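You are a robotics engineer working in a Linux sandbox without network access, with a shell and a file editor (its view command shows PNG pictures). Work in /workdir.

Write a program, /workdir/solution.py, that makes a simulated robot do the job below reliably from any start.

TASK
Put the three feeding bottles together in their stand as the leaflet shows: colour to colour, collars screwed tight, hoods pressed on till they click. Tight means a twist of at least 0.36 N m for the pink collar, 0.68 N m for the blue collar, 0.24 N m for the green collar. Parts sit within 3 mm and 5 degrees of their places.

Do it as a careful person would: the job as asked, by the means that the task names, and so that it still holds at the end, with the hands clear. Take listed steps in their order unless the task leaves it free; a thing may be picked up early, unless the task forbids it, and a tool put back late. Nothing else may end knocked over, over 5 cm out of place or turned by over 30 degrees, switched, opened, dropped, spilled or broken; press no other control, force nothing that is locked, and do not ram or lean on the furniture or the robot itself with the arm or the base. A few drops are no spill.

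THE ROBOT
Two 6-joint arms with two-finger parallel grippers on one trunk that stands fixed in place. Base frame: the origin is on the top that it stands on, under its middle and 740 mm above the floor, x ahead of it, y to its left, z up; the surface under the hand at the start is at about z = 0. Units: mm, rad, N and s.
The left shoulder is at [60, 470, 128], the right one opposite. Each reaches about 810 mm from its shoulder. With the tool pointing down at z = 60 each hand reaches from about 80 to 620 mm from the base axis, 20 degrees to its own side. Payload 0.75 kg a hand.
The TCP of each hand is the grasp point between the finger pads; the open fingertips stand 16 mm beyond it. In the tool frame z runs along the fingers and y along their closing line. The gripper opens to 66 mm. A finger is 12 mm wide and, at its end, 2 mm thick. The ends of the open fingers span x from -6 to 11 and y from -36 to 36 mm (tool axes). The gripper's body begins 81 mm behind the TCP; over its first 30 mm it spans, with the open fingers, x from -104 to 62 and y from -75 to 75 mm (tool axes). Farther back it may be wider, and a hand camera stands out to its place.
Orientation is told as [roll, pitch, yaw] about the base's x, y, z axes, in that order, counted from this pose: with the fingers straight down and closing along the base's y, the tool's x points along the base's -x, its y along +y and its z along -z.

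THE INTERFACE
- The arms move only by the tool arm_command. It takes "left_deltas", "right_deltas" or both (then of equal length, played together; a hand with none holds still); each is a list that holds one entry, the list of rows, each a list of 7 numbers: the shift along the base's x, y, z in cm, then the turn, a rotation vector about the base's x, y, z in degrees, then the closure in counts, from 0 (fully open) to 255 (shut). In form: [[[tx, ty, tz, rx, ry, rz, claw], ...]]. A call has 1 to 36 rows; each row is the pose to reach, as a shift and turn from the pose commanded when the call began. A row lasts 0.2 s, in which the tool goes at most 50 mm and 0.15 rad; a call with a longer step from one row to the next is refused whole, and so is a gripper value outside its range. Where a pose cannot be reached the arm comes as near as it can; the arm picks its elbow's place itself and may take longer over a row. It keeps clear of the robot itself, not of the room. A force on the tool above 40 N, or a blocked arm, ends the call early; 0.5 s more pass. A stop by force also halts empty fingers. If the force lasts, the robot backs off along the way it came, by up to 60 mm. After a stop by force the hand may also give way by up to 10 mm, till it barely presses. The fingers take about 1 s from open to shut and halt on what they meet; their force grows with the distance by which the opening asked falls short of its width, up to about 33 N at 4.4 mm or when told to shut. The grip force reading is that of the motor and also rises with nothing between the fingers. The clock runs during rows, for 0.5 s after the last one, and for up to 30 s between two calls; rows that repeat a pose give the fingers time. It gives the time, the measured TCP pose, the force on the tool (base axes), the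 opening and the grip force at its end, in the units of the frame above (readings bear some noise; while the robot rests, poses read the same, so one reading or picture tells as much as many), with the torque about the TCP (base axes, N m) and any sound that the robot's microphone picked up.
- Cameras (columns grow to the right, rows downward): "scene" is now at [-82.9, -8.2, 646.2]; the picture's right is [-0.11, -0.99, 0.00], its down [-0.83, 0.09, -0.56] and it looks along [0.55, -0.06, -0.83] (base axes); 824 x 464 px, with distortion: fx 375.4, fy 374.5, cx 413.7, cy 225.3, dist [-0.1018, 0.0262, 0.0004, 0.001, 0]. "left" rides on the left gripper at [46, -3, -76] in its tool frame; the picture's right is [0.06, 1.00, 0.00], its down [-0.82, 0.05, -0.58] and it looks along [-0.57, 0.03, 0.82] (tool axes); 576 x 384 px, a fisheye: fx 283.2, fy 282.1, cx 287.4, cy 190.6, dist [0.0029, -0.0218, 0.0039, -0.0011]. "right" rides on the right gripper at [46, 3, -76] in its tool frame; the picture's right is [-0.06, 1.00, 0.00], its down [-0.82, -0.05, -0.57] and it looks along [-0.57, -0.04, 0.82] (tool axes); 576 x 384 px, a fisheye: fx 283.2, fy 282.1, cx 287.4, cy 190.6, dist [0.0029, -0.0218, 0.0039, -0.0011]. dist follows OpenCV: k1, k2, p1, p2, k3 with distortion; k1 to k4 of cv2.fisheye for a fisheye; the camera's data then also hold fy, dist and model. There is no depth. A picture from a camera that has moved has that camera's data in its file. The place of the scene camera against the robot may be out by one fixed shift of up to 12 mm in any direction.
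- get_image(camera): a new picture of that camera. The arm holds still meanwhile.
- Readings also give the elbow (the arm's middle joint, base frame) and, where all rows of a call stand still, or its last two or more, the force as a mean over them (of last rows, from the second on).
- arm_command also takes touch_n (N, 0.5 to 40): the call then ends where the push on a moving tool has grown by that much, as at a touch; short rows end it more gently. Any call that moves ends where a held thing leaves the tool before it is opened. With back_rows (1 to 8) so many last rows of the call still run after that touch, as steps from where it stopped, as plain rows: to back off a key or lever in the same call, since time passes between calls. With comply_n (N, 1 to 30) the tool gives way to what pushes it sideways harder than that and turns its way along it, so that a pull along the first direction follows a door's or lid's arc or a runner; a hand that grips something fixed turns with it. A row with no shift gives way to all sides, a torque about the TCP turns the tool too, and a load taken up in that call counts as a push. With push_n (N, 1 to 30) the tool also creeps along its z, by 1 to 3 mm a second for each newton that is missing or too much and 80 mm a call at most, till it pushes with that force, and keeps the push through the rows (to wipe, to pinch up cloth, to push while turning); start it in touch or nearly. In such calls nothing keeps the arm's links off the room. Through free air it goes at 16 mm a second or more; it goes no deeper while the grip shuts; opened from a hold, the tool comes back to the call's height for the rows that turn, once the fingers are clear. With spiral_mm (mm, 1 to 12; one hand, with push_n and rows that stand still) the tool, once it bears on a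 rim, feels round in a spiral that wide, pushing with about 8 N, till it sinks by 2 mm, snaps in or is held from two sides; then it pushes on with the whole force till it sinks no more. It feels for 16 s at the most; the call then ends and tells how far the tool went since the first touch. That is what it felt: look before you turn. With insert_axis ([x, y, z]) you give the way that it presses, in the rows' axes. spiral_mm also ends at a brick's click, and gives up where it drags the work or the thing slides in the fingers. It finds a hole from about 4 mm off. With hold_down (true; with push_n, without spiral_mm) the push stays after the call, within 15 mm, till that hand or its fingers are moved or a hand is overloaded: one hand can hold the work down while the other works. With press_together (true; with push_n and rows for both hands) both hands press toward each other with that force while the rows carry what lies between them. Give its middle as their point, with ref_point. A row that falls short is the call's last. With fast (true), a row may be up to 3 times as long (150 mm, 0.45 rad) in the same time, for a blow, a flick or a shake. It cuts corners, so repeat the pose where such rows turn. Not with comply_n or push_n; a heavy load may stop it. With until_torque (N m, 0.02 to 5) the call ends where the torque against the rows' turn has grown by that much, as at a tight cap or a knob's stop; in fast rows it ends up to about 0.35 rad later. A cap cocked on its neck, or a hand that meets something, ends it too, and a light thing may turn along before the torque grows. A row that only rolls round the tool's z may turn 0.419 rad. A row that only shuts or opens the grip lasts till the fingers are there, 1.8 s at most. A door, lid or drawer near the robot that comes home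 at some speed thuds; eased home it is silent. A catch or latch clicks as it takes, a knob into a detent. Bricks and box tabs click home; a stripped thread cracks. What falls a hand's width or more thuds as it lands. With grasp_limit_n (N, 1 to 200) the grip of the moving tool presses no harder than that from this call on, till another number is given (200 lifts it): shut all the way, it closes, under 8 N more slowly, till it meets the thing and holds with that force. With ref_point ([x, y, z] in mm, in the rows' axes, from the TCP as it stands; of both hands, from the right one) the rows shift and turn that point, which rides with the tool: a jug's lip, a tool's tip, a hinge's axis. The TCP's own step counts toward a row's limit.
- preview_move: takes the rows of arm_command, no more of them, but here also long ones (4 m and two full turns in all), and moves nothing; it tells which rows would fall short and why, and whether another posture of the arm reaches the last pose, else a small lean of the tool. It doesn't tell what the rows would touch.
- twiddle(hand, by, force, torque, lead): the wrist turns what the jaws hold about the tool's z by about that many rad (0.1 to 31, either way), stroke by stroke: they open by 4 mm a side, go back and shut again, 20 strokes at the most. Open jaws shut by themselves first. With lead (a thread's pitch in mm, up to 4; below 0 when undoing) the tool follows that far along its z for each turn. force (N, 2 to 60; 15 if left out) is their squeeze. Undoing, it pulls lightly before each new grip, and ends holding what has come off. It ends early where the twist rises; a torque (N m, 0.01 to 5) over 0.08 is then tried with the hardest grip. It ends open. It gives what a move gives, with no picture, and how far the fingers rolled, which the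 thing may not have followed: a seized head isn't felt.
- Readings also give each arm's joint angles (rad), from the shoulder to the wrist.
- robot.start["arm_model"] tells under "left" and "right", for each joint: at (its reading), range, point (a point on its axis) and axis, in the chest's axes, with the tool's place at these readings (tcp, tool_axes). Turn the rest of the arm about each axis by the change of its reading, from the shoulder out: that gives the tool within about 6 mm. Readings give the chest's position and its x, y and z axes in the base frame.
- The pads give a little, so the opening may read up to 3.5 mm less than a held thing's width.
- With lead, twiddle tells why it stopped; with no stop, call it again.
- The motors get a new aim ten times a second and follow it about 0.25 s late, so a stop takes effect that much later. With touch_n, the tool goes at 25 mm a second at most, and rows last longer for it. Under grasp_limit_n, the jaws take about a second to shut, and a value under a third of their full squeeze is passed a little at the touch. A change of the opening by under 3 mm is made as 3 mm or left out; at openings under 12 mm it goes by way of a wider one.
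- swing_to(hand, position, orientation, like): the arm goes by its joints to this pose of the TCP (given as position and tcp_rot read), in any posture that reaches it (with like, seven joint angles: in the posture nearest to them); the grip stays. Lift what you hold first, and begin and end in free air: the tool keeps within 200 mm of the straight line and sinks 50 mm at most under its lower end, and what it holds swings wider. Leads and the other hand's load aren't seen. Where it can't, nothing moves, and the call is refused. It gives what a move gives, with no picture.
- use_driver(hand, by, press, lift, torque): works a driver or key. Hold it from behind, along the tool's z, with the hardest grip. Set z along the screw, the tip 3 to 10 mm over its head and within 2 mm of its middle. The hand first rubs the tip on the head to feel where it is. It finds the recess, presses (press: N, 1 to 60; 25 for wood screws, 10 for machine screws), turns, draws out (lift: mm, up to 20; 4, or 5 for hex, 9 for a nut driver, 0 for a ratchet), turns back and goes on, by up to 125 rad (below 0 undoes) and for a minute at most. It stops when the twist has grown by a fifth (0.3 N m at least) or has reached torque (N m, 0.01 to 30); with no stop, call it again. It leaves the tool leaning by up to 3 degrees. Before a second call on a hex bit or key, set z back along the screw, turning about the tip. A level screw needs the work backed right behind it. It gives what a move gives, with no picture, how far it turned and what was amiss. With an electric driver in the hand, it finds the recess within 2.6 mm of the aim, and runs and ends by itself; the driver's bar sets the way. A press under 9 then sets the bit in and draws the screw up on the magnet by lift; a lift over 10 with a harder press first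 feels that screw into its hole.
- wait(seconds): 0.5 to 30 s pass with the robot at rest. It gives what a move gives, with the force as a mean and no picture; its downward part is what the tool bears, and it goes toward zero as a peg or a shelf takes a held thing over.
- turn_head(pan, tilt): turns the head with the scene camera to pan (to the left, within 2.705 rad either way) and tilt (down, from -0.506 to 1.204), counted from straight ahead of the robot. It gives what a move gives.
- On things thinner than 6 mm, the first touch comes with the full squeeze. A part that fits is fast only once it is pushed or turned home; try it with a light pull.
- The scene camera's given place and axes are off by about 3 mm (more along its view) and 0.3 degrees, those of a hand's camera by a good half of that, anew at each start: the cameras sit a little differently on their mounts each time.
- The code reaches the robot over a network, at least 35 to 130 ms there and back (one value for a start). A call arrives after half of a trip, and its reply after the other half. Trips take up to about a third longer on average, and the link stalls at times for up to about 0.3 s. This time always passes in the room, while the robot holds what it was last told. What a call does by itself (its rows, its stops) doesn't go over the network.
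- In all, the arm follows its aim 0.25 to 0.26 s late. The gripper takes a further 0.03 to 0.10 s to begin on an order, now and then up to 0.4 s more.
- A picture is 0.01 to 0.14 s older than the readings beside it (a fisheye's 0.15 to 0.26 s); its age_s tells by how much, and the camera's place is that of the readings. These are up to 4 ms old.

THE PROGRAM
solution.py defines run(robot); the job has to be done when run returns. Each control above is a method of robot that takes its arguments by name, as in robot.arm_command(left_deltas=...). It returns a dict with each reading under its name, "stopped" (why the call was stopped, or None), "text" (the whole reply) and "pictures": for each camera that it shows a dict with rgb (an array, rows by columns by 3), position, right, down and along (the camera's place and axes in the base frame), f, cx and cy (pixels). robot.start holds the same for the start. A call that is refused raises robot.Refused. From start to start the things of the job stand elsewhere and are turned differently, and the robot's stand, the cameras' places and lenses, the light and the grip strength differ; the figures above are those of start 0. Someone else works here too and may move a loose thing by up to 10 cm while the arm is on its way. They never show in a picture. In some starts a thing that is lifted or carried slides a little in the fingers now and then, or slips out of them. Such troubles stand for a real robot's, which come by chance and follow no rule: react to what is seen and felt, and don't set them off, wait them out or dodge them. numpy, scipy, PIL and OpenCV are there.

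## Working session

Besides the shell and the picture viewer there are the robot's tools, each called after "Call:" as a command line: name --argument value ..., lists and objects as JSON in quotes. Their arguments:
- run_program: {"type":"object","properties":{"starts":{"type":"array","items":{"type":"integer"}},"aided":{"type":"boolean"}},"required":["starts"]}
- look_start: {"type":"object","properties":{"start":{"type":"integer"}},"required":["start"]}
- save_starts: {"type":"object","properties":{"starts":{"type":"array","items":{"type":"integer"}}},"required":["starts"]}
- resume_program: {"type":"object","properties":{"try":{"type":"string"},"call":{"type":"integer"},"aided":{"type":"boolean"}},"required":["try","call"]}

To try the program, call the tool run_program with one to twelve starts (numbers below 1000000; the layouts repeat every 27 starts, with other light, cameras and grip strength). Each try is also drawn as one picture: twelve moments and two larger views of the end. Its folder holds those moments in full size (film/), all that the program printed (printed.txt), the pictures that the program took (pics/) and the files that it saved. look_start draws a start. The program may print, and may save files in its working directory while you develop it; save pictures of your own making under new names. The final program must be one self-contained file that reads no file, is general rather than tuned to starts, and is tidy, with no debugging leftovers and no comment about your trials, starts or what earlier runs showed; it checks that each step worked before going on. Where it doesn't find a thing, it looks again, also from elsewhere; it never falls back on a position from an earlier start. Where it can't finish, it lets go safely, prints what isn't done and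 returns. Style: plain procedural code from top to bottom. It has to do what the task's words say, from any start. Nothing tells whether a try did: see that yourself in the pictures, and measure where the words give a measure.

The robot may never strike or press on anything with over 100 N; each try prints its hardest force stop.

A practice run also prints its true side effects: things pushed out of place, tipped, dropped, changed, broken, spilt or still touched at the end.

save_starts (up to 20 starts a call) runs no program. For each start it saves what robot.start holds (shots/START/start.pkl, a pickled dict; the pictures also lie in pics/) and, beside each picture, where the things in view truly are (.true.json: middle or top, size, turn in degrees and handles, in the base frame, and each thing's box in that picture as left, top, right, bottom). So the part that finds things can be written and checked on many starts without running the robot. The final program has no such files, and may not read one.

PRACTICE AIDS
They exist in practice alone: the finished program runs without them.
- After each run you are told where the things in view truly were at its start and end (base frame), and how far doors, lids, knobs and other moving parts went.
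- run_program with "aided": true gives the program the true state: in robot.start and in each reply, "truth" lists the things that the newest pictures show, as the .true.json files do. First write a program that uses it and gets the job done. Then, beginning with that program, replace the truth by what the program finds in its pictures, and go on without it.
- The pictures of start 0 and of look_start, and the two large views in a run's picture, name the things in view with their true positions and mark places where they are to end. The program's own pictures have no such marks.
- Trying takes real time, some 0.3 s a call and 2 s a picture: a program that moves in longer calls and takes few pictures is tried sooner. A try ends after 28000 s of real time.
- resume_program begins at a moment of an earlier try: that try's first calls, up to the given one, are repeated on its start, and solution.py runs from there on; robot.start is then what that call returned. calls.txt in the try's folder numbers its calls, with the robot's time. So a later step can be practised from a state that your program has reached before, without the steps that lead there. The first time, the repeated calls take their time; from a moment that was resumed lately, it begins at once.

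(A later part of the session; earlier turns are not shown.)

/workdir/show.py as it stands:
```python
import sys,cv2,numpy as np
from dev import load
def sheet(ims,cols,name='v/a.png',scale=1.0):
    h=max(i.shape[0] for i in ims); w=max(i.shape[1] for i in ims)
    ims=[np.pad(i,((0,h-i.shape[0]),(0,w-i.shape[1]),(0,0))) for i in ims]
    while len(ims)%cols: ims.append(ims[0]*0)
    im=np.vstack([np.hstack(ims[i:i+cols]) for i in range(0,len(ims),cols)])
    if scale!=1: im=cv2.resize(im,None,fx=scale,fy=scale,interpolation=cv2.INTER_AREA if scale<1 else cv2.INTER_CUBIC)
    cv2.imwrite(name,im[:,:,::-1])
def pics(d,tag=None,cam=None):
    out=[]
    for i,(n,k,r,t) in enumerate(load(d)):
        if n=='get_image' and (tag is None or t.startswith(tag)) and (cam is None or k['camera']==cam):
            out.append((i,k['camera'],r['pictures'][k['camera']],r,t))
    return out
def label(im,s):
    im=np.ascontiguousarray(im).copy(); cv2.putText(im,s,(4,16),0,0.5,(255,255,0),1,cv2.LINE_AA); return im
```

Call:
run_program --starts '[12,0,2,4,5,9,13,14,15,19,23,26]' --aided true

```text
start 12: the program ran to its end; ended at 72 s after 58 calls; force stops 0; side effects: none; picture: runs/018_start12/film.png
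truly, at the start (base frame, mm): bottle stand middle [467.0, -20.0, 24.0], turned 90.0 degrees; pink feeding bottle middle [412.0, 270.0, 71.0], turned 90.0 degrees; latex teat middle [602.0, -260.0, 31.0], turned 90.0 degrees; blue feeding bottle middle [459.0, -322.0, 71.0], turned -14.0 degrees; latex teat middle [353.0, -148.0, 31.0], turned -114.0 degrees; green feeding bottle middle [425.0, -233.0, 71.0], turned 117.0 degrees; latex teat middle [545.0, 208.0, 31.0], turned 37.0 degrees; pink collar middle [622.0, 21.0, 20.0], turned -108.0 degrees; pink hood middle [559.0, -327.0, 32.0], turned -10.0 degrees; blue collar middle [638.0, 298.0, 20.0], turned 123.0 degrees; blue hood middle [490.0, 288.0, 32.0], turned 69.0 degrees; green collar middle [633.0, -84.0, 20.0], turned 28.0 degrees; green hood middle [360.0, 109.0, 32.0], turned 77.0 degrees; bottle leaflet middle [203.0, 2.0, 133.0], turned 91.0 degrees; bottle mat middle [502.0, -20.0, 4.0], turned 90.0 degrees; orange t-shirt middle [313.0, 508.0, 32.0], its own corners (two of the hem, then the upper outer ends) [[317.0, 429.0, 1.0], [309.0, 501.0, 1.0], [411.0, 557.0, 1.0], [236.0, 453.0, 1.0]], the middle of its top edge [336.0, 592.0, 5.0], 20% lying open
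truly, at the end (base frame, mm): bottle stand middle [460.0, -46.0, 24.0], turned 9.0 degrees; pink feeding bottle middle [412.0, 270.0, 71.0], turned 90.0 degrees; latex teat middle [602.0, -260.0, 31.0], turned 90.0 degrees; blue feeding bottle middle [459.0, -322.0, 71.0], turned -14.0 degrees; latex teat middle [353.0, -148.0, 31.0], turned -114.0 degrees; green feeding bottle middle [425.0, -233.0, 71.0], turned 117.0 degrees; latex teat middle [545.0, 208.0, 31.0], turned 37.0 degrees; pink collar middle [622.0, 21.0, 20.0], turned -108.0 degrees; pink hood middle [559.0, -327.0, 32.0], turned -10.0 degrees; blue collar middle [638.0, 298.0, 20.0], turned 123.0 degrees; blue hood middle [490.0, 288.0, 32.0], turned 69.0 degrees; green collar middle [633.0, -84.0, 20.0], turned 28.0 degrees; green hood middle [360.0, 109.0, 32.0], turned 77.0 degrees; bottle mat middle [502.0, -20.0, 4.0], turned 90.0 degrees; orange t-shirt middle [313.0, 508.0, 32.0], its own corners (two of the hem, then the upper outer ends) [[317.0, 429.0, 1.0], [309.0, 501.0, 1.0], [411.0, 557.0, 1.0], [236.0, 453.0, 1.0]], the middle of its top edge [336.0, 592.0, 5.0], 20% lying open; bottle leaflet middle [203.0, 2.0, 133.0], turned 91.0 degrees

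start 0: the program ran to its end; ended at 51 s after 44 calls; force stops 0; side effects: none; picture: runs/018_start0/film.png
truly, at the start (base frame, mm): bottle stand middle [467.0, -20.0, 24.0], turned 90.0 degrees; pink feeding bottle middle [398.0, 300.0, 71.0], turned 147.0 degrees; latex teat middle [522.0, -268.0, 31.0], turned 8.0 degrees; blue feeding bottle middle [378.0, -466.0, 27.0], turned 174.0 degrees; latex teat middle [666.0, -169.0, 27.0], turned -10.0 degrees; green feeding bottle middle [442.0, -228.0, 71.0], turned -77.0 degrees; latex teat middle [665.0, -15.0, 27.0], turned 117.0 degrees; pink collar middle [461.0, 182.0, 20.0], turned -168.0 degrees; pink hood middle [613.0, -355.0, 32.0], turned 48.0 degrees; blue collar middle [629.0, 285.0, 20.0], turned 0.0 degrees; blue hood middle [492.0, 346.0, 29.0], turned 138.0 degrees; green collar middle [359.0, -78.0, 20.0], turned 104.0 degrees; green hood middle [373.0, 184.0, 32.0], turned 49.0 degrees; bottle leaflet middle [198.0, -30.0, 133.0], turned 93.0 degrees; bottle mat middle [502.0, -20.0, 4.0], turned 90.0 degrees; orange t-shirt middle [313.0, 508.0, 32.0], its own corners (two of the hem, then the upper outer ends) [[317.0, 429.0, 1.0], [309.0, 501.0, 1.0], [411.0, 557.0, 1.0], [236.0, 453.0, 1.0]], the middle of its top edge [336.0, 592.0, 5.0], 20% lying open
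truly, at the end (base frame, mm): bottle stand middle [467.0, -20.0, 24.0], turned 90.0 degrees; pink feeding bottle middle [398.0, 300.0, 71.0], turned 147.0 degrees; latex teat middle [522.0, -268.0, 31.0], turned 8.0 degrees; blue feeding bottle middle [378.0, -466.0, 27.0], turned 174.0 degrees; latex teat middle [666.0, -169.0, 27.0], turned -10.0 degrees; green feeding bottle middle [442.0, -228.0, 71.0], turned -77.0 degrees; latex teat middle [665.0, -15.0, 27.0], turned 117.0 degrees; pink collar middle [461.0, 182.0, 20.0], turned -168.0 degrees; pink hood middle [613.0, -355.0, 32.0], turned 48.0 degrees; blue collar middle [629.0, 285.0, 20.0], turned 0.0 degrees; blue hood middle [492.0, 346.0, 29.0], turned 138.0 degrees; green collar middle [359.0, -78.0, 20.0], turned 104.0 degrees; green hood middle [373.0, 184.0, 32.0], turned 49.0 degrees; orange t-shirt middle [313.0, 508.0, 32.0], its own corners (two of the hem, then the upper outer ends) [[317.0, 429.0, 1.0], [309.0, 501.0, 1.0], [411.0, 557.0, 1.0], [236.0, 453.0, 1.0]], the middle of its top edge [336.0, 592.0, 5.0], 20% lying open; bottle mat middle [502.0, -20.0, 4.0], turned 90.0 degrees; bottle leaflet middle [198.0, -30.0, 133.0], turned 93.0 degrees

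start 2: the program ran to its end; ended at 50 s after 44 calls; force stops 0; side effects: none; picture: runs/018_start2/film.png
truly, at the start (base frame, mm): bottle stand middle [467.0, -20.0, 24.0], turned 90.0 degrees; pink feeding bottle middle [410.0, 426.0, 27.0], turned -7.0 degrees; latex teat middle [339.0, -292.0, 27.0], turned -146.0 degrees; blue feeding bottle middle [519.0, -469.0, 27.0], turned -1.0 degrees; latex teat middle [666.0, -71.0, 27.0], turned 53.0 degrees; green feeding bottle middle [468.0, -196.0, 71.0], turned -4.0 degrees; latex teat middle [356.0, 87.0, 31.0], turned 85.0 degrees; pink collar middle [365.0, -5.0, 20.0], turned 76.0 degrees; pink hood middle [515.0, -286.0, 32.0], turned 93.0 degrees; blue collar middle [623.0, 316.0, 20.0], turned 52.0 degrees; blue hood middle [509.0, 297.0, 32.0], turned 128.0 degrees; green collar middle [559.0, -208.0, 20.0], turned -82.0 degrees; green hood middle [452.0, 198.0, 32.0], turned 97.0 degrees; bottle leaflet middle [201.0, 72.0, 133.0], turned 92.0 degrees; bottle mat middle [502.0, -20.0, 4.0], turned 90.0 degrees; orange t-shirt middle [313.0, 508.0, 32.0], its own corners (two of the hem, then the upper outer ends) [[317.0, 429.0, 1.0], [309.0, 501.0, 1.0], [411.0, 557.0, 1.0], [236.0, 453.0, 1.0]], the middle of its top edge [336.0, 592.0, 5.0], 20% lying open
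truly, at the end (base frame, mm): bottle stand middle [467.0, -20.0, 24.0], turned 90.0 degrees; pink feeding bottle middle [410.0, 426.0, 27.0], turned -7.0 degrees; latex teat middle [339.0, -292.0, 27.0], turned -146.0 degrees; blue feeding bottle middle [519.0, -469.0, 27.0], turned -1.0 degrees; latex teat middle [666.0, -71.0, 27.0], turned 53.0 degrees; green feeding bottle middle [468.0, -196.0, 71.0], turned -4.0 degrees; latex teat middle [356.0, 87.0, 31.0], turned 85.0 degrees; pink collar middle [365.0, -5.0, 20.0], turned 76.0 degrees; pink hood middle [515.0, -286.0, 32.0], turned 93.0 degrees; blue collar middle [623.0, 316.0, 20.0], turned 52.0 degrees; blue hood middle [509.0, 297.0, 32.0], turned 128.0 degrees; green collar middle [559.0, -208.0, 20.0], turned -82.0 degrees; green hood middle [452.0, 198.0, 32.0], turned 97.0 degrees; orange t-shirt middle [313.0, 508.0, 32.0], its own corners (two of the hem, then the upper outer ends) [[317.0, 429.0, 1.0], [309.0, 501.0, 1.0], [411.0, 557.0, 1.0], [236.0, 453.0, 1.0]], the middle of its top edge [336.0, 592.0, 5.0], 20% lying open; bottle mat middle [502.0, -20.0, 4.0], turned 90.0 degrees; bottle leaflet middle [201.0, 72.0, 133.0], turned 92.0 degrees

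start 4: the program ran to its end; ended at 52 s after 44 calls; force stops 0; side effects: none; picture: runs/018_start4/film.png
truly, at the start (base frame, mm): bottle stand middle [467.0, -120.0, 24.0], turned 90.0 degrees; pink feeding bottle middle [444.0, 156.0, 71.0], turned -129.0 degrees; latex teat middle [602.0, -360.0, 31.0], turned 90.0 degrees; blue feeding bottle middle [377.0, -463.0, 71.0], turned -136.0 degrees; latex teat middle [571.0, -233.0, 31.0], turned -63.0 degrees; green feeding bottle middle [618.0, -111.0, 71.0], turned 127.0 degrees; latex teat middle [670.0, -190.0, 26.0], turned -66.0 degrees; pink collar middle [606.0, 24.0, 20.0], turned 5.0 degrees; pink hood middle [494.0, -418.0, 32.0], turned -124.0 degrees; blue collar middle [659.0, 175.0, 18.0], turned -71.0 degrees; blue hood middle [543.0, 228.0, 32.0], turned -2.0 degrees; green collar middle [359.0, -222.0, 20.0], turned 66.0 degrees; green hood middle [367.0, -43.0, 32.0], turned 100.0 degrees; bottle leaflet middle [194.0, -102.0, 133.0], turned 92.0 degrees; bottle mat middle [502.0, -120.0, 4.0], turned 90.0 degrees; orange t-shirt middle [313.0, 408.0, 32.0], its own corners (two of the hem, then the upper outer ends) [[317.0, 329.0, 1.0], [309.0, 401.0, 1.0], [411.0, 457.0, 1.0], [236.0, 353.0, 1.0]], the middle of its top edge [336.0, 492.0, 5.0], 20% lying open
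truly, at the end (base frame, mm): bottle stand middle [467.0, -120.0, 24.0], turned 90.0 degrees; pink feeding bottle middle [444.0, 156.0, 71.0], turned -129.0 degrees; latex teat middle [602.0, -360.0, 31.0], turned 90.0 degrees; blue feeding bottle middle [377.0, -463.0, 71.0], turned -136.0 degrees; latex teat middle [571.0, -233.0, 31.0], turned -63.0 degrees; green feeding bottle middle [618.0, -111.0, 71.0], turned 127.0 degrees; latex teat middle [670.0, -190.0, 26.0], turned -66.0 degrees; pink collar middle [606.0, 24.0, 20.0], turned 5.0 degrees; pink hood middle [494.0, -418.0, 32.0], turned -124.0 degrees; blue collar middle [659.0, 175.0, 18.0], turned -71.0 degrees; blue hood middle [543.0, 228.0, 32.0], turned -2.0 degrees; green collar middle [359.0, -222.0, 20.0], turned 66.0 degrees; green hood middle [367.0, -43.0, 32.0], turned 100.0 degrees; bottle mat middle [502.0, -120.0, 4.0], turned 90.0 degrees; orange t-shirt middle [313.0, 408.0, 32.0], its own corners (two of the hem, then the upper outer ends) [[317.0, 329.0, 1.0], [309.0, 401.0, 1.0], [411.0, 457.0, 1.0], [236.0, 353.0, 1.0]], the middle of its top edge [336.0, 492.0, 5.0], 20% lying open; bottle leaflet middle [194.0, -102.0, 133.0], turned 92.0 degrees

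start 5: the program ran to its end; ended at 48 s after 42 calls; force stops 0; side effects: none; picture: runs/018_start5/film.png
truly, at the start (base frame, mm): bottle stand middle [477.0, -137.0, 24.0], turned -20.0 degrees; pink feeding bottle middle [448.0, 296.0, 63.0], turned -70.0 degrees; latex teat middle [602.0, -360.0, 31.0], turned 90.0 degrees; blue feeding bottle middle [506.0, -388.0, 71.0], turned -79.0 degrees; latex teat middle [578.0, -268.0, 31.0], turned 19.0 degrees; green feeding bottle middle [362.0, -285.0, 71.0], turned 139.0 degrees; latex teat middle [576.0, -4.0, 31.0], turned 128.0 degrees; pink collar middle [669.0, -102.0, 16.0], turned -128.0 degrees; pink hood middle [566.0, -530.0, 24.0], turned -11.0 degrees; blue collar middle [397.0, 124.0, 20.0], turned -127.0 degrees; blue hood middle [507.0, 170.0, 32.0], turned 90.0 degrees; green collar middle [668.0, -217.0, 17.0], turned -99.0 degrees; green hood middle [363.0, 35.0, 32.0], turned 52.0 degrees; bottle leaflet middle [201.0, -130.0, 133.0], turned 89.0 degrees; bottle mat middle [502.0, -120.0, 4.0], turned 90.0 degrees; orange t-shirt middle [313.0, 408.0, 32.0], its own corners (two of the hem, then the upper outer ends) [[317.0, 329.0, 1.0], [309.0, 401.0, 1.0], [411.0, 457.0, 1.0], [236.0, 353.0, 1.0]], the middle of its top edge [336.0, 492.0, 5.0], 20% lying open
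truly, at the end (base frame, mm): bottle stand middle [477.0, -137.0, 24.0], turned -20.0 degrees; pink feeding bottle middle [448.0, 296.0, 63.0], turned -70.0 degrees; latex teat middle [602.0, -360.0, 31.0], turned 90.0 degrees; blue feeding bottle middle [506.0, -388.0, 71.0], turned -79.0 degrees; latex teat middle [578.0, -268.0, 31.0], turned 19.0 degrees; green feeding bottle middle [362.0, -285.0, 71.0], turned 139.0 degrees; latex teat middle [576.0, -4.0, 31.0], turned 128.0 degrees; pink collar middle [669.0, -102.0, 16.0], turned -128.0 degrees; pink hood middle [566.0, -530.0, 24.0], turned -11.0 degrees; blue collar middle [397.0, 124.0, 20.0], turned -127.0 degrees; blue hood middle [507.0, 170.0, 32.0], turned 90.0 degrees; green collar middle [668.0, -217.0, 17.0], turned -99.0 degrees; green hood middle [363.0, 35.0, 32.0], turned 52.0 degrees; orange t-shirt middle [313.0, 408.0, 32.0], its own corners (two of the hem, then the upper outer ends) [[317.0, 329.0, 1.0], [309.0, 401.0, 1.0], [411.0, 457.0, 1.0], [236.0, 353.0, 1.0]], the middle of its top edge [336.0, 492.0, 5.0], 20% lying open; bottle mat middle [502.0, -120.0, 4.0], turned 90.0 degrees; bottle leaflet middle [201.0, -130.0, 133.0], turned 89.0 degrees

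start 9: the program ran to its end; ended at 49 s after 43 calls; force stops 0; side effects: none; picture: runs/018_start9/film.png
truly, at the start (base frame, mm): bottle stand middle [475.0, -24.0, 24.0], turned 90.0 degrees; pink feeding bottle middle [420.0, 426.0, 27.0], turned 175.0 degrees; latex teat middle [610.0, -264.0, 31.0], turned 90.0 degrees; blue feeding bottle middle [436.0, -279.0, 71.0], turned 172.0 degrees; latex teat middle [414.0, -195.0, 31.0], turned 137.0 degrees; green feeding bottle middle [657.0, 8.0, 71.0], turned 121.0 degrees; latex teat middle [385.0, 64.0, 31.0], turned -47.0 degrees; pink collar middle [478.0, 168.0, 20.0], turned 145.0 degrees; pink hood middle [431.0, -395.0, 29.0], turned -143.0 degrees; blue collar middle [641.0, 273.0, 20.0], turned -1.0 degrees; blue hood middle [489.0, 271.0, 32.0], turned 98.0 degrees; green collar middle [682.0, -80.0, 16.0], turned -89.0 degrees; green hood middle [362.0, 169.0, 32.0], turned -178.0 degrees; bottle leaflet middle [197.0, -69.0, 133.0], turned 88.0 degrees; bottle mat middle [510.0, -24.0, 4.0], turned 90.0 degrees; orange t-shirt middle [313.0, 508.0, 32.0], its own corners (two of the hem, then the upper outer ends) [[317.0, 429.0, 1.0], [309.0, 501.0, 1.0], [411.0, 557.0, 1.0], [236.0, 453.0, 1.0]], the middle of its top edge [336.0, 592.0, 5.0], 20% lying open
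truly, at the end (base frame, mm): bottle stand middle [475.0, -24.0, 24.0], turned 90.0 degrees; pink feeding bottle middle [420.0, 426.0, 27.0], turned 175.0 degrees; latex teat middle [610.0, -264.0, 31.0], turned 90.0 degrees; blue feeding bottle middle [436.0, -279.0, 71.0], turned 172.0 degrees; latex teat middle [414.0, -195.0, 31.0], turned 137.0 degrees; green feeding bottle middle [657.0, 8.0, 71.0], turned 121.0 degrees; latex teat middle [385.0, 64.0, 31.0], turned -47.0 degrees; pink collar middle [478.0, 168.0, 20.0], turned 145.0 degrees; pink hood middle [431.0, -395.0, 29.0], turned -143.0 degrees; blue collar middle [641.0, 273.0, 20.0], turned -1.0 degrees; blue hood middle [489.0, 271.0, 32.0], turned 98.0 degrees; green collar middle [682.0, -80.0, 16.0], turned -89.0 degrees; green hood middle [362.0, 169.0, 32.0], turned -178.0 degrees; orange t-shirt middle [313.0, 508.0, 32.0], its own corners (two of the hem, then the upper outer ends) [[317.0, 429.0, 1.0], [309.0, 501.0, 1.0], [411.0, 557.0, 1.0], [236.0, 453.0, 1.0]], the middle of its top edge [336.0, 592.0, 5.0], 20% lying open; bottle leaflet middle [197.0, -69.0, 133.0], turned 88.0 degrees; bottle mat middle [510.0, -24.0, 4.0], turned 90.0 degrees

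start 13: the program ran to its end; ended at 51 s after 44 calls; force stops 0; side effects: none; picture: runs/018_start13/film.png
truly, at the start (base frame, mm): bottle stand middle [467.0, -70.0, 24.0], turned 90.0 degrees; pink feeding bottle middle [403.0, 389.0, 27.0], turned 5.0 degrees; latex teat middle [602.0, -310.0, 31.0], turned 90.0 degrees; blue feeding bottle middle [366.0, -360.0, 71.0], turned -69.0 degrees; latex teat middle [353.0, -91.0, 31.0], turned 153.0 degrees; green feeding bottle middle [646.0, -167.0, 71.0], turned 155.0 degrees; latex teat middle [675.0, 155.0, 23.0], turned 17.0 degrees; pink collar middle [619.0, 0.0, 20.0], turned -66.0 degrees; pink hood middle [459.0, -416.0, 32.0], turned -15.0 degrees; blue collar middle [592.0, 283.0, 19.0], turned -104.0 degrees; blue hood middle [440.0, 206.0, 32.0], turned 30.0 degrees; green collar middle [665.0, -83.0, 17.0], turned 91.0 degrees; green hood middle [373.0, 86.0, 32.0], turned -105.0 degrees; bottle leaflet middle [209.0, -145.0, 133.0], turned 91.0 degrees; bottle mat middle [502.0, -70.0, 4.0], turned 90.0 degrees; orange t-shirt middle [313.0, 459.0, 31.0], its own corners (two of the hem, then the upper outer ends) [[317.0, 379.0, 1.0], [310.0, 451.0, 1.0], [410.0, 508.0, 1.0], [236.0, 403.0, 1.0]], the middle of its top edge [336.0, 542.0, 5.0], 20% lying open
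truly, at the end (base frame, mm): bottle stand middle [467.0, -70.0, 24.0], turned 90.0 degrees; pink feeding bottle middle [403.0, 389.0, 27.0], turned 5.0 degrees; latex teat middle [602.0, -310.0, 31.0], turned 90.0 degrees; blue feeding bottle middle [366.0, -360.0, 71.0], turned -69.0 degrees; latex teat middle [353.0, -91.0, 31.0], turned 153.0 degrees; green feeding bottle middle [646.0, -167.0, 71.0], turned 155.0 degrees; latex teat middle [675.0, 155.0, 23.0], turned 17.0 degrees; pink collar middle [619.0, 0.0, 20.0], turned -66.0 degrees; pink hood middle [459.0, -416.0, 32.0], turned -15.0 degrees; blue collar middle [592.0, 283.0, 19.0], turned -104.0 degrees; blue hood middle [440.0, 206.0, 32.0], turned 30.0 degrees; green collar middle [665.0, -83.0, 17.0], turned 91.0 degrees; green hood middle [373.0, 86.0, 32.0], turned -105.0 degrees; bottle leaflet middle [209.0, -145.0, 133.0], turned 91.0 degrees; orange t-shirt middle [313.0, 459.0, 31.0], its own corners (two of the hem, then the upper outer ends) [[317.0, 379.0, 1.0], [310.0, 451.0, 1.0], [410.0, 508.0, 1.0], [236.0, 403.0, 1.0]], the middle of its top edge [336.0, 542.0, 5.0], 20% lying open; bottle mat middle [502.0, -70.0, 4.0], turned 90.0 degrees

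start 14: the program ran to its end; ended at 51 s after 44 calls; force stops 0; side effects: none; picture: runs/018_start14/film.png
truly, at the start (base frame, mm): bottle stand middle [445.0, 33.0, 24.0], turned 97.0 degrees; pink feeding bottle middle [402.0, 290.0, 71.0], turned -6.0 degrees; latex teat middle [602.0, -260.0, 31.0], turned 90.0 degrees; blue feeding bottle middle [574.0, -367.0, 71.0], turned -165.0 degrees; latex teat middle [678.0, -177.0, 23.0], turned -55.0 degrees; green feeding bottle middle [369.0, -201.0, 71.0], turned 160.0 degrees; latex teat middle [553.0, 205.0, 31.0], turned 52.0 degrees; pink collar middle [621.0, -26.0, 20.0], turned 130.0 degrees; pink hood middle [462.0, -416.0, 24.0], turned -86.0 degrees; blue collar middle [607.0, 339.0, 18.0], turned 166.0 degrees; blue hood middle [489.0, 310.0, 32.0], turned -159.0 degrees; green collar middle [459.0, -233.0, 20.0], turned 155.0 degrees; green hood middle [646.0, 191.0, 32.0], turned 7.0 degrees; bottle leaflet middle [205.0, 91.0, 133.0], turned 98.0 degrees; bottle mat middle [502.0, -20.0, 4.0], turned 90.0 degrees; orange t-shirt middle [313.0, 508.0, 32.0], its own corners (two of the hem, then the upper outer ends) [[317.0, 429.0, 1.0], [309.0, 501.0, 1.0], [411.0, 557.0, 1.0], [236.0, 453.0, 1.0]], the middle of its top edge [336.0, 592.0, 5.0], 20% lying open
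truly, at the end (base frame, mm): bottle stand middle [445.0, 33.0, 24.0], turned 97.0 degrees; pink feeding bottle middle [402.0, 290.0, 71.0], turned -6.0 degrees; latex teat middle [602.0, -260.0, 31.0], turned 90.0 degrees; blue feeding bottle middle [574.0, -367.0, 71.0], turned -165.0 degrees; latex teat middle [678.0, -177.0, 23.0], turned -55.0 degrees; green feeding bottle middle [369.0, -201.0, 71.0], turned 160.0 degrees; latex teat middle [553.0, 205.0, 31.0], turned 52.0 degrees; pink collar middle [621.0, -26.0, 20.0], turned 130.0 degrees; pink hood middle [462.0, -416.0, 24.0], turned -86.0 degrees; blue collar middle [607.0, 339.0, 18.0], turned 166.0 degrees; blue hood middle [489.0, 310.0, 32.0], turned -159.0 degrees; green collar middle [459.0, -233.0, 20.0], turned 155.0 degrees; green hood middle [646.0, 191.0, 32.0], turned 7.0 degrees; orange t-shirt middle [313.0, 508.0, 32.0], its own corners (two of the hem, then the upper outer ends) [[317.0, 429.0, 1.0], [309.0, 501.0, 1.0], [411.0, 557.0, 1.0], [236.0, 453.0, 1.0]], the middle of its top edge [336.0, 592.0, 5.0], 20% lying open; bottle mat middle [502.0, -20.0, 4.0], turned 90.0 degrees; bottle leaflet middle [205.0, 91.0, 133.0], turned 98.0 degrees

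start 15: the program ran to its end; ended at 50 s after 44 calls; force stops 0; side effects: none; picture: runs/018_start15/film.png
truly, at the start (base frame, mm): bottle stand middle [472.0, -122.0, 24.0], turned 90.0 degrees; pink feeding bottle middle [409.0, 214.0, 71.0], turned -64.0 degrees; latex teat middle [609.0, -361.0, 31.0], turned 90.0 degrees; blue feeding bottle middle [397.0, -466.0, 71.0], turned 138.0 degrees; latex teat middle [652.0, -162.0, 31.0], turned -131.0 degrees; green feeding bottle middle [453.0, -306.0, 71.0], turned 79.0 degrees; latex teat middle [578.0, 37.0, 31.0], turned -154.0 degrees; pink collar middle [488.0, 97.0, 20.0], turned -109.0 degrees; pink hood middle [513.0, -483.0, 30.0], turned 171.0 degrees; blue collar middle [653.0, 184.0, 20.0], turned -78.0 degrees; blue hood middle [526.0, 248.0, 29.0], turned -78.0 degrees; green collar middle [655.0, -45.0, 20.0], turned 76.0 degrees; green hood middle [364.0, -172.0, 32.0], turned -60.0 degrees; bottle leaflet middle [199.0, -120.0, 133.0], turned 95.0 degrees; bottle mat middle [507.0, -122.0, 4.0], turned 90.0 degrees; orange t-shirt middle [313.0, 408.0, 32.0], its own corners (two of the hem, then the upper outer ends) [[317.0, 329.0, 1.0], [309.0, 401.0, 1.0], [411.0, 457.0, 1.0], [236.0, 353.0, 1.0]], the middle of its top edge [336.0, 492.0, 5.0], 20% lying open
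truly, at the end (base frame, mm): bottle stand middle [472.0, -122.0, 24.0], turned 90.0 degrees; pink feeding bottle middle [409.0, 214.0, 71.0], turned -64.0 degrees; latex teat middle [609.0, -361.0, 31.0], turned 90.0 degrees; blue feeding bottle middle [397.0, -466.0, 71.0], turned 138.0 degrees; latex teat middle [652.0, -162.0, 31.0], turned -131.0 degrees; green feeding bottle middle [453.0, -306.0, 71.0], turned 79.0 degrees; latex teat middle [578.0, 37.0, 31.0], turned -154.0 degrees; pink collar middle [488.0, 97.0, 20.0], turned -109.0 degrees; pink hood middle [513.0, -483.0, 30.0], turned 171.0 degrees; blue collar middle [653.0, 184.0, 20.0], turned -78.0 degrees; blue hood middle [526.0, 248.0, 29.0], turned -78.0 degrees; green collar middle [655.0, -45.0, 20.0], turned 76.0 degrees; green hood middle [364.0, -172.0, 32.0], turned -60.0 degrees; orange t-shirt middle [313.0, 408.0, 32.0], its own corners (two of the hem, then the upper outer ends) [[317.0, 329.0, 1.0], [309.0, 401.0, 1.0], [411.0, 457.0, 1.0], [236.0, 353.0, 1.0]], the middle of its top edge [336.0, 492.0, 5.0], 20% lying open; bottle mat middle [507.0, -122.0, 4.0], turned 90.0 degrees; bottle leaflet middle [199.0, -120.0, 133.0], turned 95.0 degrees

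start 19: the program ran to its end; ended at 49 s after 44 calls; force stops 0; side effects: none; picture: runs/018_start19/film.png
truly, at the start (base frame, mm): bottle stand middle [467.0, -20.0, 24.0], turned 90.0 degrees; pink feeding bottle middle [502.0, 440.0, 27.0], turned -176.0 degrees; latex teat middle [602.0, -260.0, 31.0], turned 90.0 degrees; blue feeding bottle middle [426.0, -437.0, 63.0], turned -14.0 degrees; latex teat middle [366.0, -120.0, 31.0], turned 73.0 degrees; green feeding bottle middle [355.0, 61.0, 71.0], turned 20.0 degrees; latex teat middle [582.0, 207.0, 31.0], turned 48.0 degrees; pink collar middle [650.0, -4.0, 20.0], turned -47.0 degrees; pink hood middle [464.0, -286.0, 32.0], turned 177.0 degrees; blue collar middle [595.0, 334.0, 19.0], turned 112.0 degrees; blue hood middle [490.0, 268.0, 32.0], turned 120.0 degrees; green collar middle [507.0, -215.0, 20.0], turned 90.0 degrees; green hood middle [355.0, 175.0, 32.0], turned -87.0 degrees; bottle leaflet middle [195.0, 35.0, 133.0], turned 86.0 degrees; bottle mat middle [502.0, -20.0, 4.0], turned 90.0 degrees; orange t-shirt middle [313.0, 508.0, 32.0], its own corners (two of the hem, then the upper outer ends) [[317.0, 429.0, 1.0], [309.0, 501.0, 1.0], [411.0, 557.0, 1.0], [236.0, 453.0, 1.0]], the middle of its top edge [336.0, 592.0, 5.0], 20% lying open
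truly, at the end (base frame, mm): bottle stand middle [467.0, -20.0, 24.0], turned 90.0 degrees; pink feeding bottle middle [502.0, 440.0, 27.0], turned -176.0 degrees; latex teat middle [602.0, -260.0, 31.0], turned 90.0 degrees; blue feeding bottle middle [426.0, -437.0, 63.0], turned -14.0 degrees; latex teat middle [366.0, -120.0, 31.0], turned 73.0 degrees; green feeding bottle middle [355.0, 61.0, 71.0], turned 20.0 degrees; latex teat middle [582.0, 207.0, 31.0], turned 48.0 degrees; pink collar middle [650.0, -4.0, 20.0], turned -47.0 degrees; pink hood middle [464.0, -286.0, 32.0], turned 177.0 degrees; blue collar middle [595.0, 334.0, 19.0], turned 112.0 degrees; blue hood middle [490.0, 268.0, 32.0], turned 120.0 degrees; green collar middle [507.0, -215.0, 20.0], turned 90.0 degrees; green hood middle [355.0, 175.0, 32.0], turned -87.0 degrees; orange t-shirt middle [313.0, 508.0, 32.0], its own corners (two of the hem, then the upper outer ends) [[317.0, 429.0, 1.0], [309.0, 501.0, 1.0], [411.0, 557.0, 1.0], [236.0, 453.0, 1.0]], the middle of its top edge [336.0, 592.0, 5.0], 20% lying open; bottle mat middle [502.0, -20.0, 4.0], turned 90.0 degrees; bottle leaflet middle [195.0, 35.0, 133.0], turned 86.0 degrees

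start 23: the program ran to its end; ended at 52 s after 44 calls; force stops 0; side effects: none; picture: runs/018_start23/film.png
truly, at the start (base frame, mm): bottle stand middle [432.0, -67.0, 24.0], turned -68.0 degrees; pink feeding bottle middle [412.0, 220.0, 71.0], turned 90.0 degrees; latex teat middle [602.0, -310.0, 31.0], turned 90.0 degrees; blue feeding bottle middle [378.0, -474.0, 63.0], turned -95.0 degrees; latex teat middle [666.0, -245.0, 27.0], turned 61.0 degrees; green feeding bottle middle [429.0, -297.0, 71.0], turned -4.0 degrees; latex teat middle [670.0, -19.0, 26.0], turned -176.0 degrees; pink collar middle [507.0, 125.0, 20.0], turned 90.0 degrees; pink hood middle [516.0, -428.0, 31.0], turned 166.0 degrees; blue collar middle [569.0, 256.0, 20.0], turned 118.0 degrees; blue hood middle [435.0, 304.0, 28.0], turned -150.0 degrees; green collar middle [523.0, -260.0, 20.0], turned 82.0 degrees; green hood middle [370.0, 124.0, 32.0], turned -64.0 degrees; bottle leaflet middle [203.0, -68.0, 133.0], turned 87.0 degrees; bottle mat middle [502.0, -70.0, 4.0], turned 90.0 degrees; orange t-shirt middle [313.0, 458.0, 32.0], its own corners (two of the hem, then the upper outer ends) [[317.0, 379.0, 1.0], [309.0, 451.0, 1.0], [411.0, 507.0, 1.0], [236.0, 403.0, 1.0]], the middle of its top edge [336.0, 542.0, 5.0], 20% lying open
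truly, at the end (base frame, mm): bottle stand middle [432.0, -67.0, 24.0], turned -68.0 degrees; pink feeding bottle middle [412.0, 220.0, 71.0], turned 90.0 degrees; latex teat middle [602.0, -310.0, 31.0], turned 90.0 degrees; blue feeding bottle middle [378.0, -474.0, 63.0], turned -95.0 degrees; latex teat middle [666.0, -245.0, 27.0], turned 61.0 degrees; green feeding bottle middle [429.0, -297.0, 71.0], turned -4.0 degrees; latex teat middle [670.0, -19.0, 26.0], turned -176.0 degrees; pink collar middle [507.0, 125.0, 20.0], turned 90.0 degrees; pink hood middle [516.0, -428.0, 31.0], turned 166.0 degrees; blue collar middle [569.0, 256.0, 20.0], turned 118.0 degrees; blue hood middle [435.0, 304.0, 28.0], turned -150.0 degrees; green collar middle [523.0, -260.0, 20.0], turned 82.0 degrees; green hood middle [370.0, 124.0, 32.0], turned -64.0 degrees; orange t-shirt middle [313.0, 458.0, 32.0], its own corners (two of the hem, then the upper outer ends) [[317.0, 379.0, 1.0], [309.0, 451.0, 1.0], [411.0, 507.0, 1.0], [236.0, 403.0, 1.0]], the middle of its top edge [336.0, 542.0, 5.0], 20% lying open; bottle mat middle [502.0, -70.0, 4.0], turned 90.0 degrees; bottle leaflet middle [203.0, -68.0, 133.0], turned 87.0 degrees

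start 26: the program ran to its end; ended at 51 s after 44 calls; force stops 0; side effects: none; picture: runs/018_start26/film.png
truly, at the start (base frame, mm): bottle stand middle [469.0, -21.0, 24.0], turned 90.0 degrees; pink feeding bottle middle [398.0, 275.0, 71.0], turned 150.0 degrees; latex teat middle [605.0, -260.0, 31.0], turned 90.0 degrees; blue feeding bottle middle [368.0, -341.0, 71.0], turned -120.0 degrees; latex teat middle [671.0, -168.0, 26.0], turned 53.0 degrees; green feeding bottle middle [357.0, -153.0, 71.0], turned -176.0 degrees; latex teat middle [378.0, 182.0, 31.0], turned -70.0 degrees; pink collar middle [619.0, -56.0, 20.0], turned 118.0 degrees; pink hood middle [505.0, -390.0, 29.0], turned 156.0 degrees; blue collar middle [492.0, 231.0, 20.0], turned -114.0 degrees; blue hood middle [500.0, 382.0, 24.0], turned 97.0 degrees; green collar middle [510.0, -215.0, 20.0], turned 90.0 degrees; green hood middle [673.0, 107.0, 29.0], turned 87.0 degrees; bottle leaflet middle [198.0, -35.0, 133.0], turned 90.0 degrees; bottle mat middle [504.0, -20.0, 4.0], turned 90.0 degrees; orange t-shirt middle [313.0, 508.0, 32.0], its own corners (two of the hem, then the upper outer ends) [[317.0, 429.0, 1.0], [309.0, 501.0, 1.0], [411.0, 557.0, 1.0], [236.0, 453.0, 1.0]], the middle of its top edge [336.0, 592.0, 5.0], 20% lying open
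truly, at the end (base frame, mm): bottle stand middle [469.0, -21.0, 24.0], turned 90.0 degrees; pink feeding bottle middle [398.0, 275.0, 71.0], turned 150.0 degrees; latex teat middle [605.0, -260.0, 31.0], turned 90.0 degrees; blue feeding bottle middle [368.0, -341.0, 71.0], turned -120.0 degrees; latex teat middle [671.0, -168.0, 26.0], turned 53.0 degrees; green feeding bottle middle [357.0, -153.0, 71.0], turned -176.0 degrees; latex teat middle [378.0, 182.0, 31.0], turned -70.0 degrees; pink collar middle [619.0, -56.0, 20.0], turned 118.0 degrees; pink hood middle [505.0, -390.0, 29.0], turned 156.0 degrees; blue collar middle [492.0, 231.0, 20.0], turned -114.0 degrees; blue hood middle [500.0, 382.0, 24.0], turned 97.0 degrees; green collar middle [510.0, -215.0, 20.0], turned 90.0 degrees; green hood middle [673.0, 107.0, 29.0], turned 87.0 degrees; orange t-shirt middle [313.0, 508.0, 32.0], its own corners (two of the hem, then the upper outer ends) [[317.0, 429.0, 1.0], [309.0, 501.0, 1.0], [411.0, 557.0, 1.0], [236.0, 453.0, 1.0]], the middle of its top edge [336.0, 592.0, 5.0], 20% lying open; bottle mat middle [504.0, -20.0, 4.0], turned 90.0 degrees; bottle leaflet middle [198.0, -35.0, 133.0], turned 90.0 degrees
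```

```bash
cd /workdir; cat runs/018_start12/out.txt; for d in runs/018_*; do echo $d; tail -2 $d/out.txt | cut -c1-200; done; ls -la --time-style=full-iso runs/018_*/log.pkl
```

```text
0 None [array([ 0.5, -0.5,  1.1]), array([ 3.6,  0. , -0.1])]
1 None [array([ 2.1, -1.4, -0.8]), array([ 0.6,  1.5, -0.4])]
2 None [array([ 1.6, -0.2, -0.2]), array([ 0.5, -0.9, -0.6])]
3 None [array([ 0.6,  1. , -0.8]), array([1.7, 0.2, 0.9])]
4 None [array([ 0.3, -0.2, -0.6]), array([-0.2,  0.6,  0.4])]
5 None [array([-0. ,  0.6, -0.8]), array([-1.9, -0.7, -1.1])]
6 None [array([ 1.3, -0.5,  1.1]), array([-0.8, -0.6, -1.6])]
7 None [array([ 0.2,  0.8, -1. ]), array([ 1.5,  1. , -1.3])]
8 None [array([ 1.4, -2. ,  0.6]), array([ 1.6,  1.3, -0.9])]
glide [-1.1  0.2  1. ] [array([ 1.1, -0.1,  1.1]), array([-0.3, -0.9, -0.6]), array([-0.5,  1.3, -0.3])] then [-0.5  0.8 -3.9]
glide [-2.1 -0.3 -2.8] [array([ 0.7, -1.5,  0.6]), array([1.1, 1.7, 1.1]), array([-0.2, -1.2, -0.3])] then [-1.5 -1.7 -0.2]
[-0.501 -0.18  -0.948]
pre 22.4 [1.5, 0.2, 2.3] [-0.07, 0.01, -0.02] [([467.0, -20.0, 24.0], 90.0, 0)]
grip 4.5 [0.7, -0.2, 5.6] [-0.22, -0.02, -0.19] [([467.0, -20.0, 24.0], 90.0, 0)]
lift 4.5 [0.0, -0.1, -5.2] [0.07, 0.06, 0.07] [([466.0, -22.0, 78.0], 92.0, 1)]
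turned 4.5 [-7.9, -9.4, -4.6] [0.14, -0.01, 0.07] [([460.0, -47.0, 84.0], 7.0, 0)]
down 4.2 [3.8, 5.4, 7.4] [-0.07, 0.32, -0.12] [([460.0, -46.0, 24.0], 9.0, 0)]
left 22.1 [-6.5, -9.6, -1.4] [0.06, -0.04, -0.05] [([460.0, -46.0, 24.0], 9.0, 0)]
runs/018_start0
glide [-0.7 -1.9  0.8] [array([-0.2,  1.4,  1.1]), array([ 0.4, -0.1,  0.1]), array([-1.5,  0.6, -0.5])] then [-1.3  0.2 -4. ]
glide [ 0.  -1.3 -0.9] [array([0.3, 2. , 1.5]), array([ 0.9, -0.9,  1. ]), array([ 0.6, -0.3,  0.9])] then [-2.7 -1.2 -1.3]
runs/018_start12
down 4.2 [3.8, 5.4, 7.4] [-0.07, 0.32, -0.12] [([460.0, -46.0, 24.0], 9.0, 0)]
left 22.1 [-6.5, -9.6, -1.4] [0.06, -0.04, -0.05] [([460.0, -46.0, 24.0], 9.0, 0)]
runs/018_start13
glide [-0.5 -1.7  1.3] [array([0.5, 2.3, 1.9]), array([-0.1, -1.7, -3.2]), array([-1.8,  0.7, -1.3])] then [-0.1 -0.2 -1.4]
glide [ 0.1 -1.8 -1.9] [array([-0.5, -0.1,  0.1]), array([0.6, 0.8, 2.3]), array([2.1, 0.8, 2.1])] then [-0.3 -0.2 -0.2]
runs/018_start14
glide [-0.  -0.7  1.7] [array([0.6, 1.3, 1.5]), array([-1. ,  0. , -1.2]), array([ 0.9, -0.5,  0.7])] then [ 0.1 -1.  -2.5]
glide [-0.2 -1.   0.9] [array([ 0.9, -0.7,  1. ]), array([0.9, 1.6, 0. ]), array([-0.6, -1.3, -1. ])] then [-1.8 -1.2 -3.6]
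runs/018_start15
glide [-2.2  0.6  1.3] [array([ 0.6, -0.6, -0. ]), array([-0.3,  1.2, -0.3]), array([ 0.6, -0.6, -0.1])] then [ 1.7 -1.7  0.8]
glide [-0.8 -1.3 -0.2] [array([-0.2,  1. ,  1.2]), array([ 2. , -0.3,  1.3]), array([-0.8,  0.1, -0.5])] then [-2.3 -1.4 -3.7]
runs/018_start19
glide [-2.1  1.7 -3.3] [array([ 0.4, -0.5,  1.3]), array([0.9, 1.3, 2.1]), array([ 0.3, -0.4,  0. ])] then [-1.2 -1.4 -2.6]
glide [ 0.2 -2.4 -2.1] [array([0.4, 2. , 1.7]), array([ 0.3, -1.9, -0.4]), array([1.4, 1.2, 0.2])] then [-1.2  1.4 -0.7]
runs/018_start2
glide [-0.8 -0.3  0. ] [array([ 0.2, -0.5,  0.1]), array([ 0.3, -0.7, -2.7]), array([0.6, 1. , 2.2])] then [-0.6  1.8 -1.6]
glide [-0.1 -1.6 -1.4] [array([0.5, 0.1, 0.3]), array([-0.8, -0.3,  0.2]), array([0.6, 0. , 0.6])] then [ 0.2  0.4 -2.3]
runs/018_start23
glide [-1.4  0.2  1.3] [array([-0.1, -0.6, -1.9]), array([ 0.3, -0.1,  1.2]), array([2.1, 1.3, 0.8])] then [ 0.3 -0.  -1.5]
glide [-1.4 -0.4 -0.2] [array([ 2.3, -1.5,  1.3]), array([0.9, 1.3, 1.4]), array([-0.7, -1.5, -2.4])] then [-2.9 -0.9 -3.5]
runs/018_start26
glide [-1.8 -0.6  0.5] [array([-0.5, -0.1, -1. ]), array([2.6, 0.8, 2.6]), array([ 0.2, -0. , -1.6])] then [-1.4 -1.3 -5.1]
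glide [-0.6 -1.  -0. ] [array([ 0.3, -0.7,  0.7]), array([ 0.8,  1.6, -0.2]), array([-0.5, -1.1, -0.5])] then [-0.9 -1.4 -1.3]
runs/018_start4
glide [-0.8 -0.3  1. ] [array([ 1. , -0. ,  1.2]), array([-0.3, -0.4, -2.8]), array([-0.5,  0.2,  2.2])] then [-0.4 -0.1  1.1]
glide [-0.5  1.3  2.5] [array([1.7, 0. , 1.3]), array([-1.2, -0. , -2. ]), array([-1.2, -1.2, -0.9])] then [-1.8 -1.4 -2.7]
runs/018_start5
glide [-1.2 -0.2  0.6] [array([-0. ,  0. ,  0.2]), array([-0. ,  0. ,  0.2]), array([-0. ,  0. ,  0.2])] then [ 0.  -0.2 -0.9]
glide [-0.  -1.8 -0.5] [array([1.5, 2.5, 2.1]), array([-0.2, -0.7, -1. ]), array([-0.8, -0.3, -1.2])] then [-2.  -1.3 -1.2]
runs/018_start9
glide [-1.5 -0.1  2.2] [array([1.3, 0. , 1.6]), array([-0.7,  0.9, -1.6]), array([ 0.3, -1.4, -0.4])] then [ 0.3 -1.1 -1.3]
glide [-1.2 -1.4 -0. ] [array([-1.1,  0. ,  0.1]), array([0.2, 0.1, 0.1]), array([0.2, 0.1, 0.1])] then [ 1.6 -0.2 -2. ]
-rw-r--r-- 1 agent agent 16910140 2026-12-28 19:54:55.947296872 +0000 runs/018_start0/log.pkl
-rw-r--r-- 1 agent agent 20948584 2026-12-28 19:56:21.621903431 +0000 runs/018_start12/log.pkl
-rw-r--r-- 1 agent agent 16910668 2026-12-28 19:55:31.734595729 +0000 runs/018_start13/log.pkl
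-rw-r--r-- 1 agent agent 16910532 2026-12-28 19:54:51.573899126 +0000 runs/018_start14/log.pkl
-rw-r--r-- 1 agent agent 16911087 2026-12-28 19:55:15.824090611 +0000 runs/018_start15/log.pkl
-rw-r--r-- 1 agent agent 16910143 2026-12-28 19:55:49.183006489 +0000 runs/018_start19/log.pkl
-rw-r--r-- 1 agent agent 16910733 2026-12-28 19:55:20.784676492 +0000 runs/018_start2/log.pkl
-rw-r--r-- 1 agent agent 16910942 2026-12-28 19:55:47.121901782 +0000 runs/018_start23/log.pkl
-rw-r--r-- 1 agent agent 16910226 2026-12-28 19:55:52.774527671 +0000 runs/018_start26/log.pkl
-rw-r--r-- 1 agent agent 16910937 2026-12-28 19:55:22.173900589 +0000 runs/018_start4/log.pkl
-rw-r--r-- 1 agent agent 16902141 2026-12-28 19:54:43.621898746 +0000 runs/018_start5/log.pkl
-rw-r--r-- 1 agent agent 16906415 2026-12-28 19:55:45.797901718 +0000 runs/018_start9/log.pkl
```

```bash
cd /workdir
python3 -c "
from show import *
P=pics('runs/018_start0')
print([(i,c) for i,c,*_ in P])
sheet([label(p['rgb'],c+str(i)) for i,c,p,r,t in P if c=='right'],3,scale=1.0)
sheet([label(p['rgb'],c+str(i)) for i,c,p,r,t in P if c=='scene'],1,name='v/b.png',scale=1.5)
"
```

```text
[(6, 'scene'), (7, 'left'), (8, 'right'), (11, 'scene'), (12, 'left'), (13, 'right'), (16, 'left'), (17, 'right'), (20, 'left'), (21, 'right'), (24, 'left'), (25, 'right'), (28, 'left'), (29, 'right'), (32, 'left'), (33, 'right'), (36, 'left'), (37, 'right'), (40, 'left'), (41, 'right')]
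```

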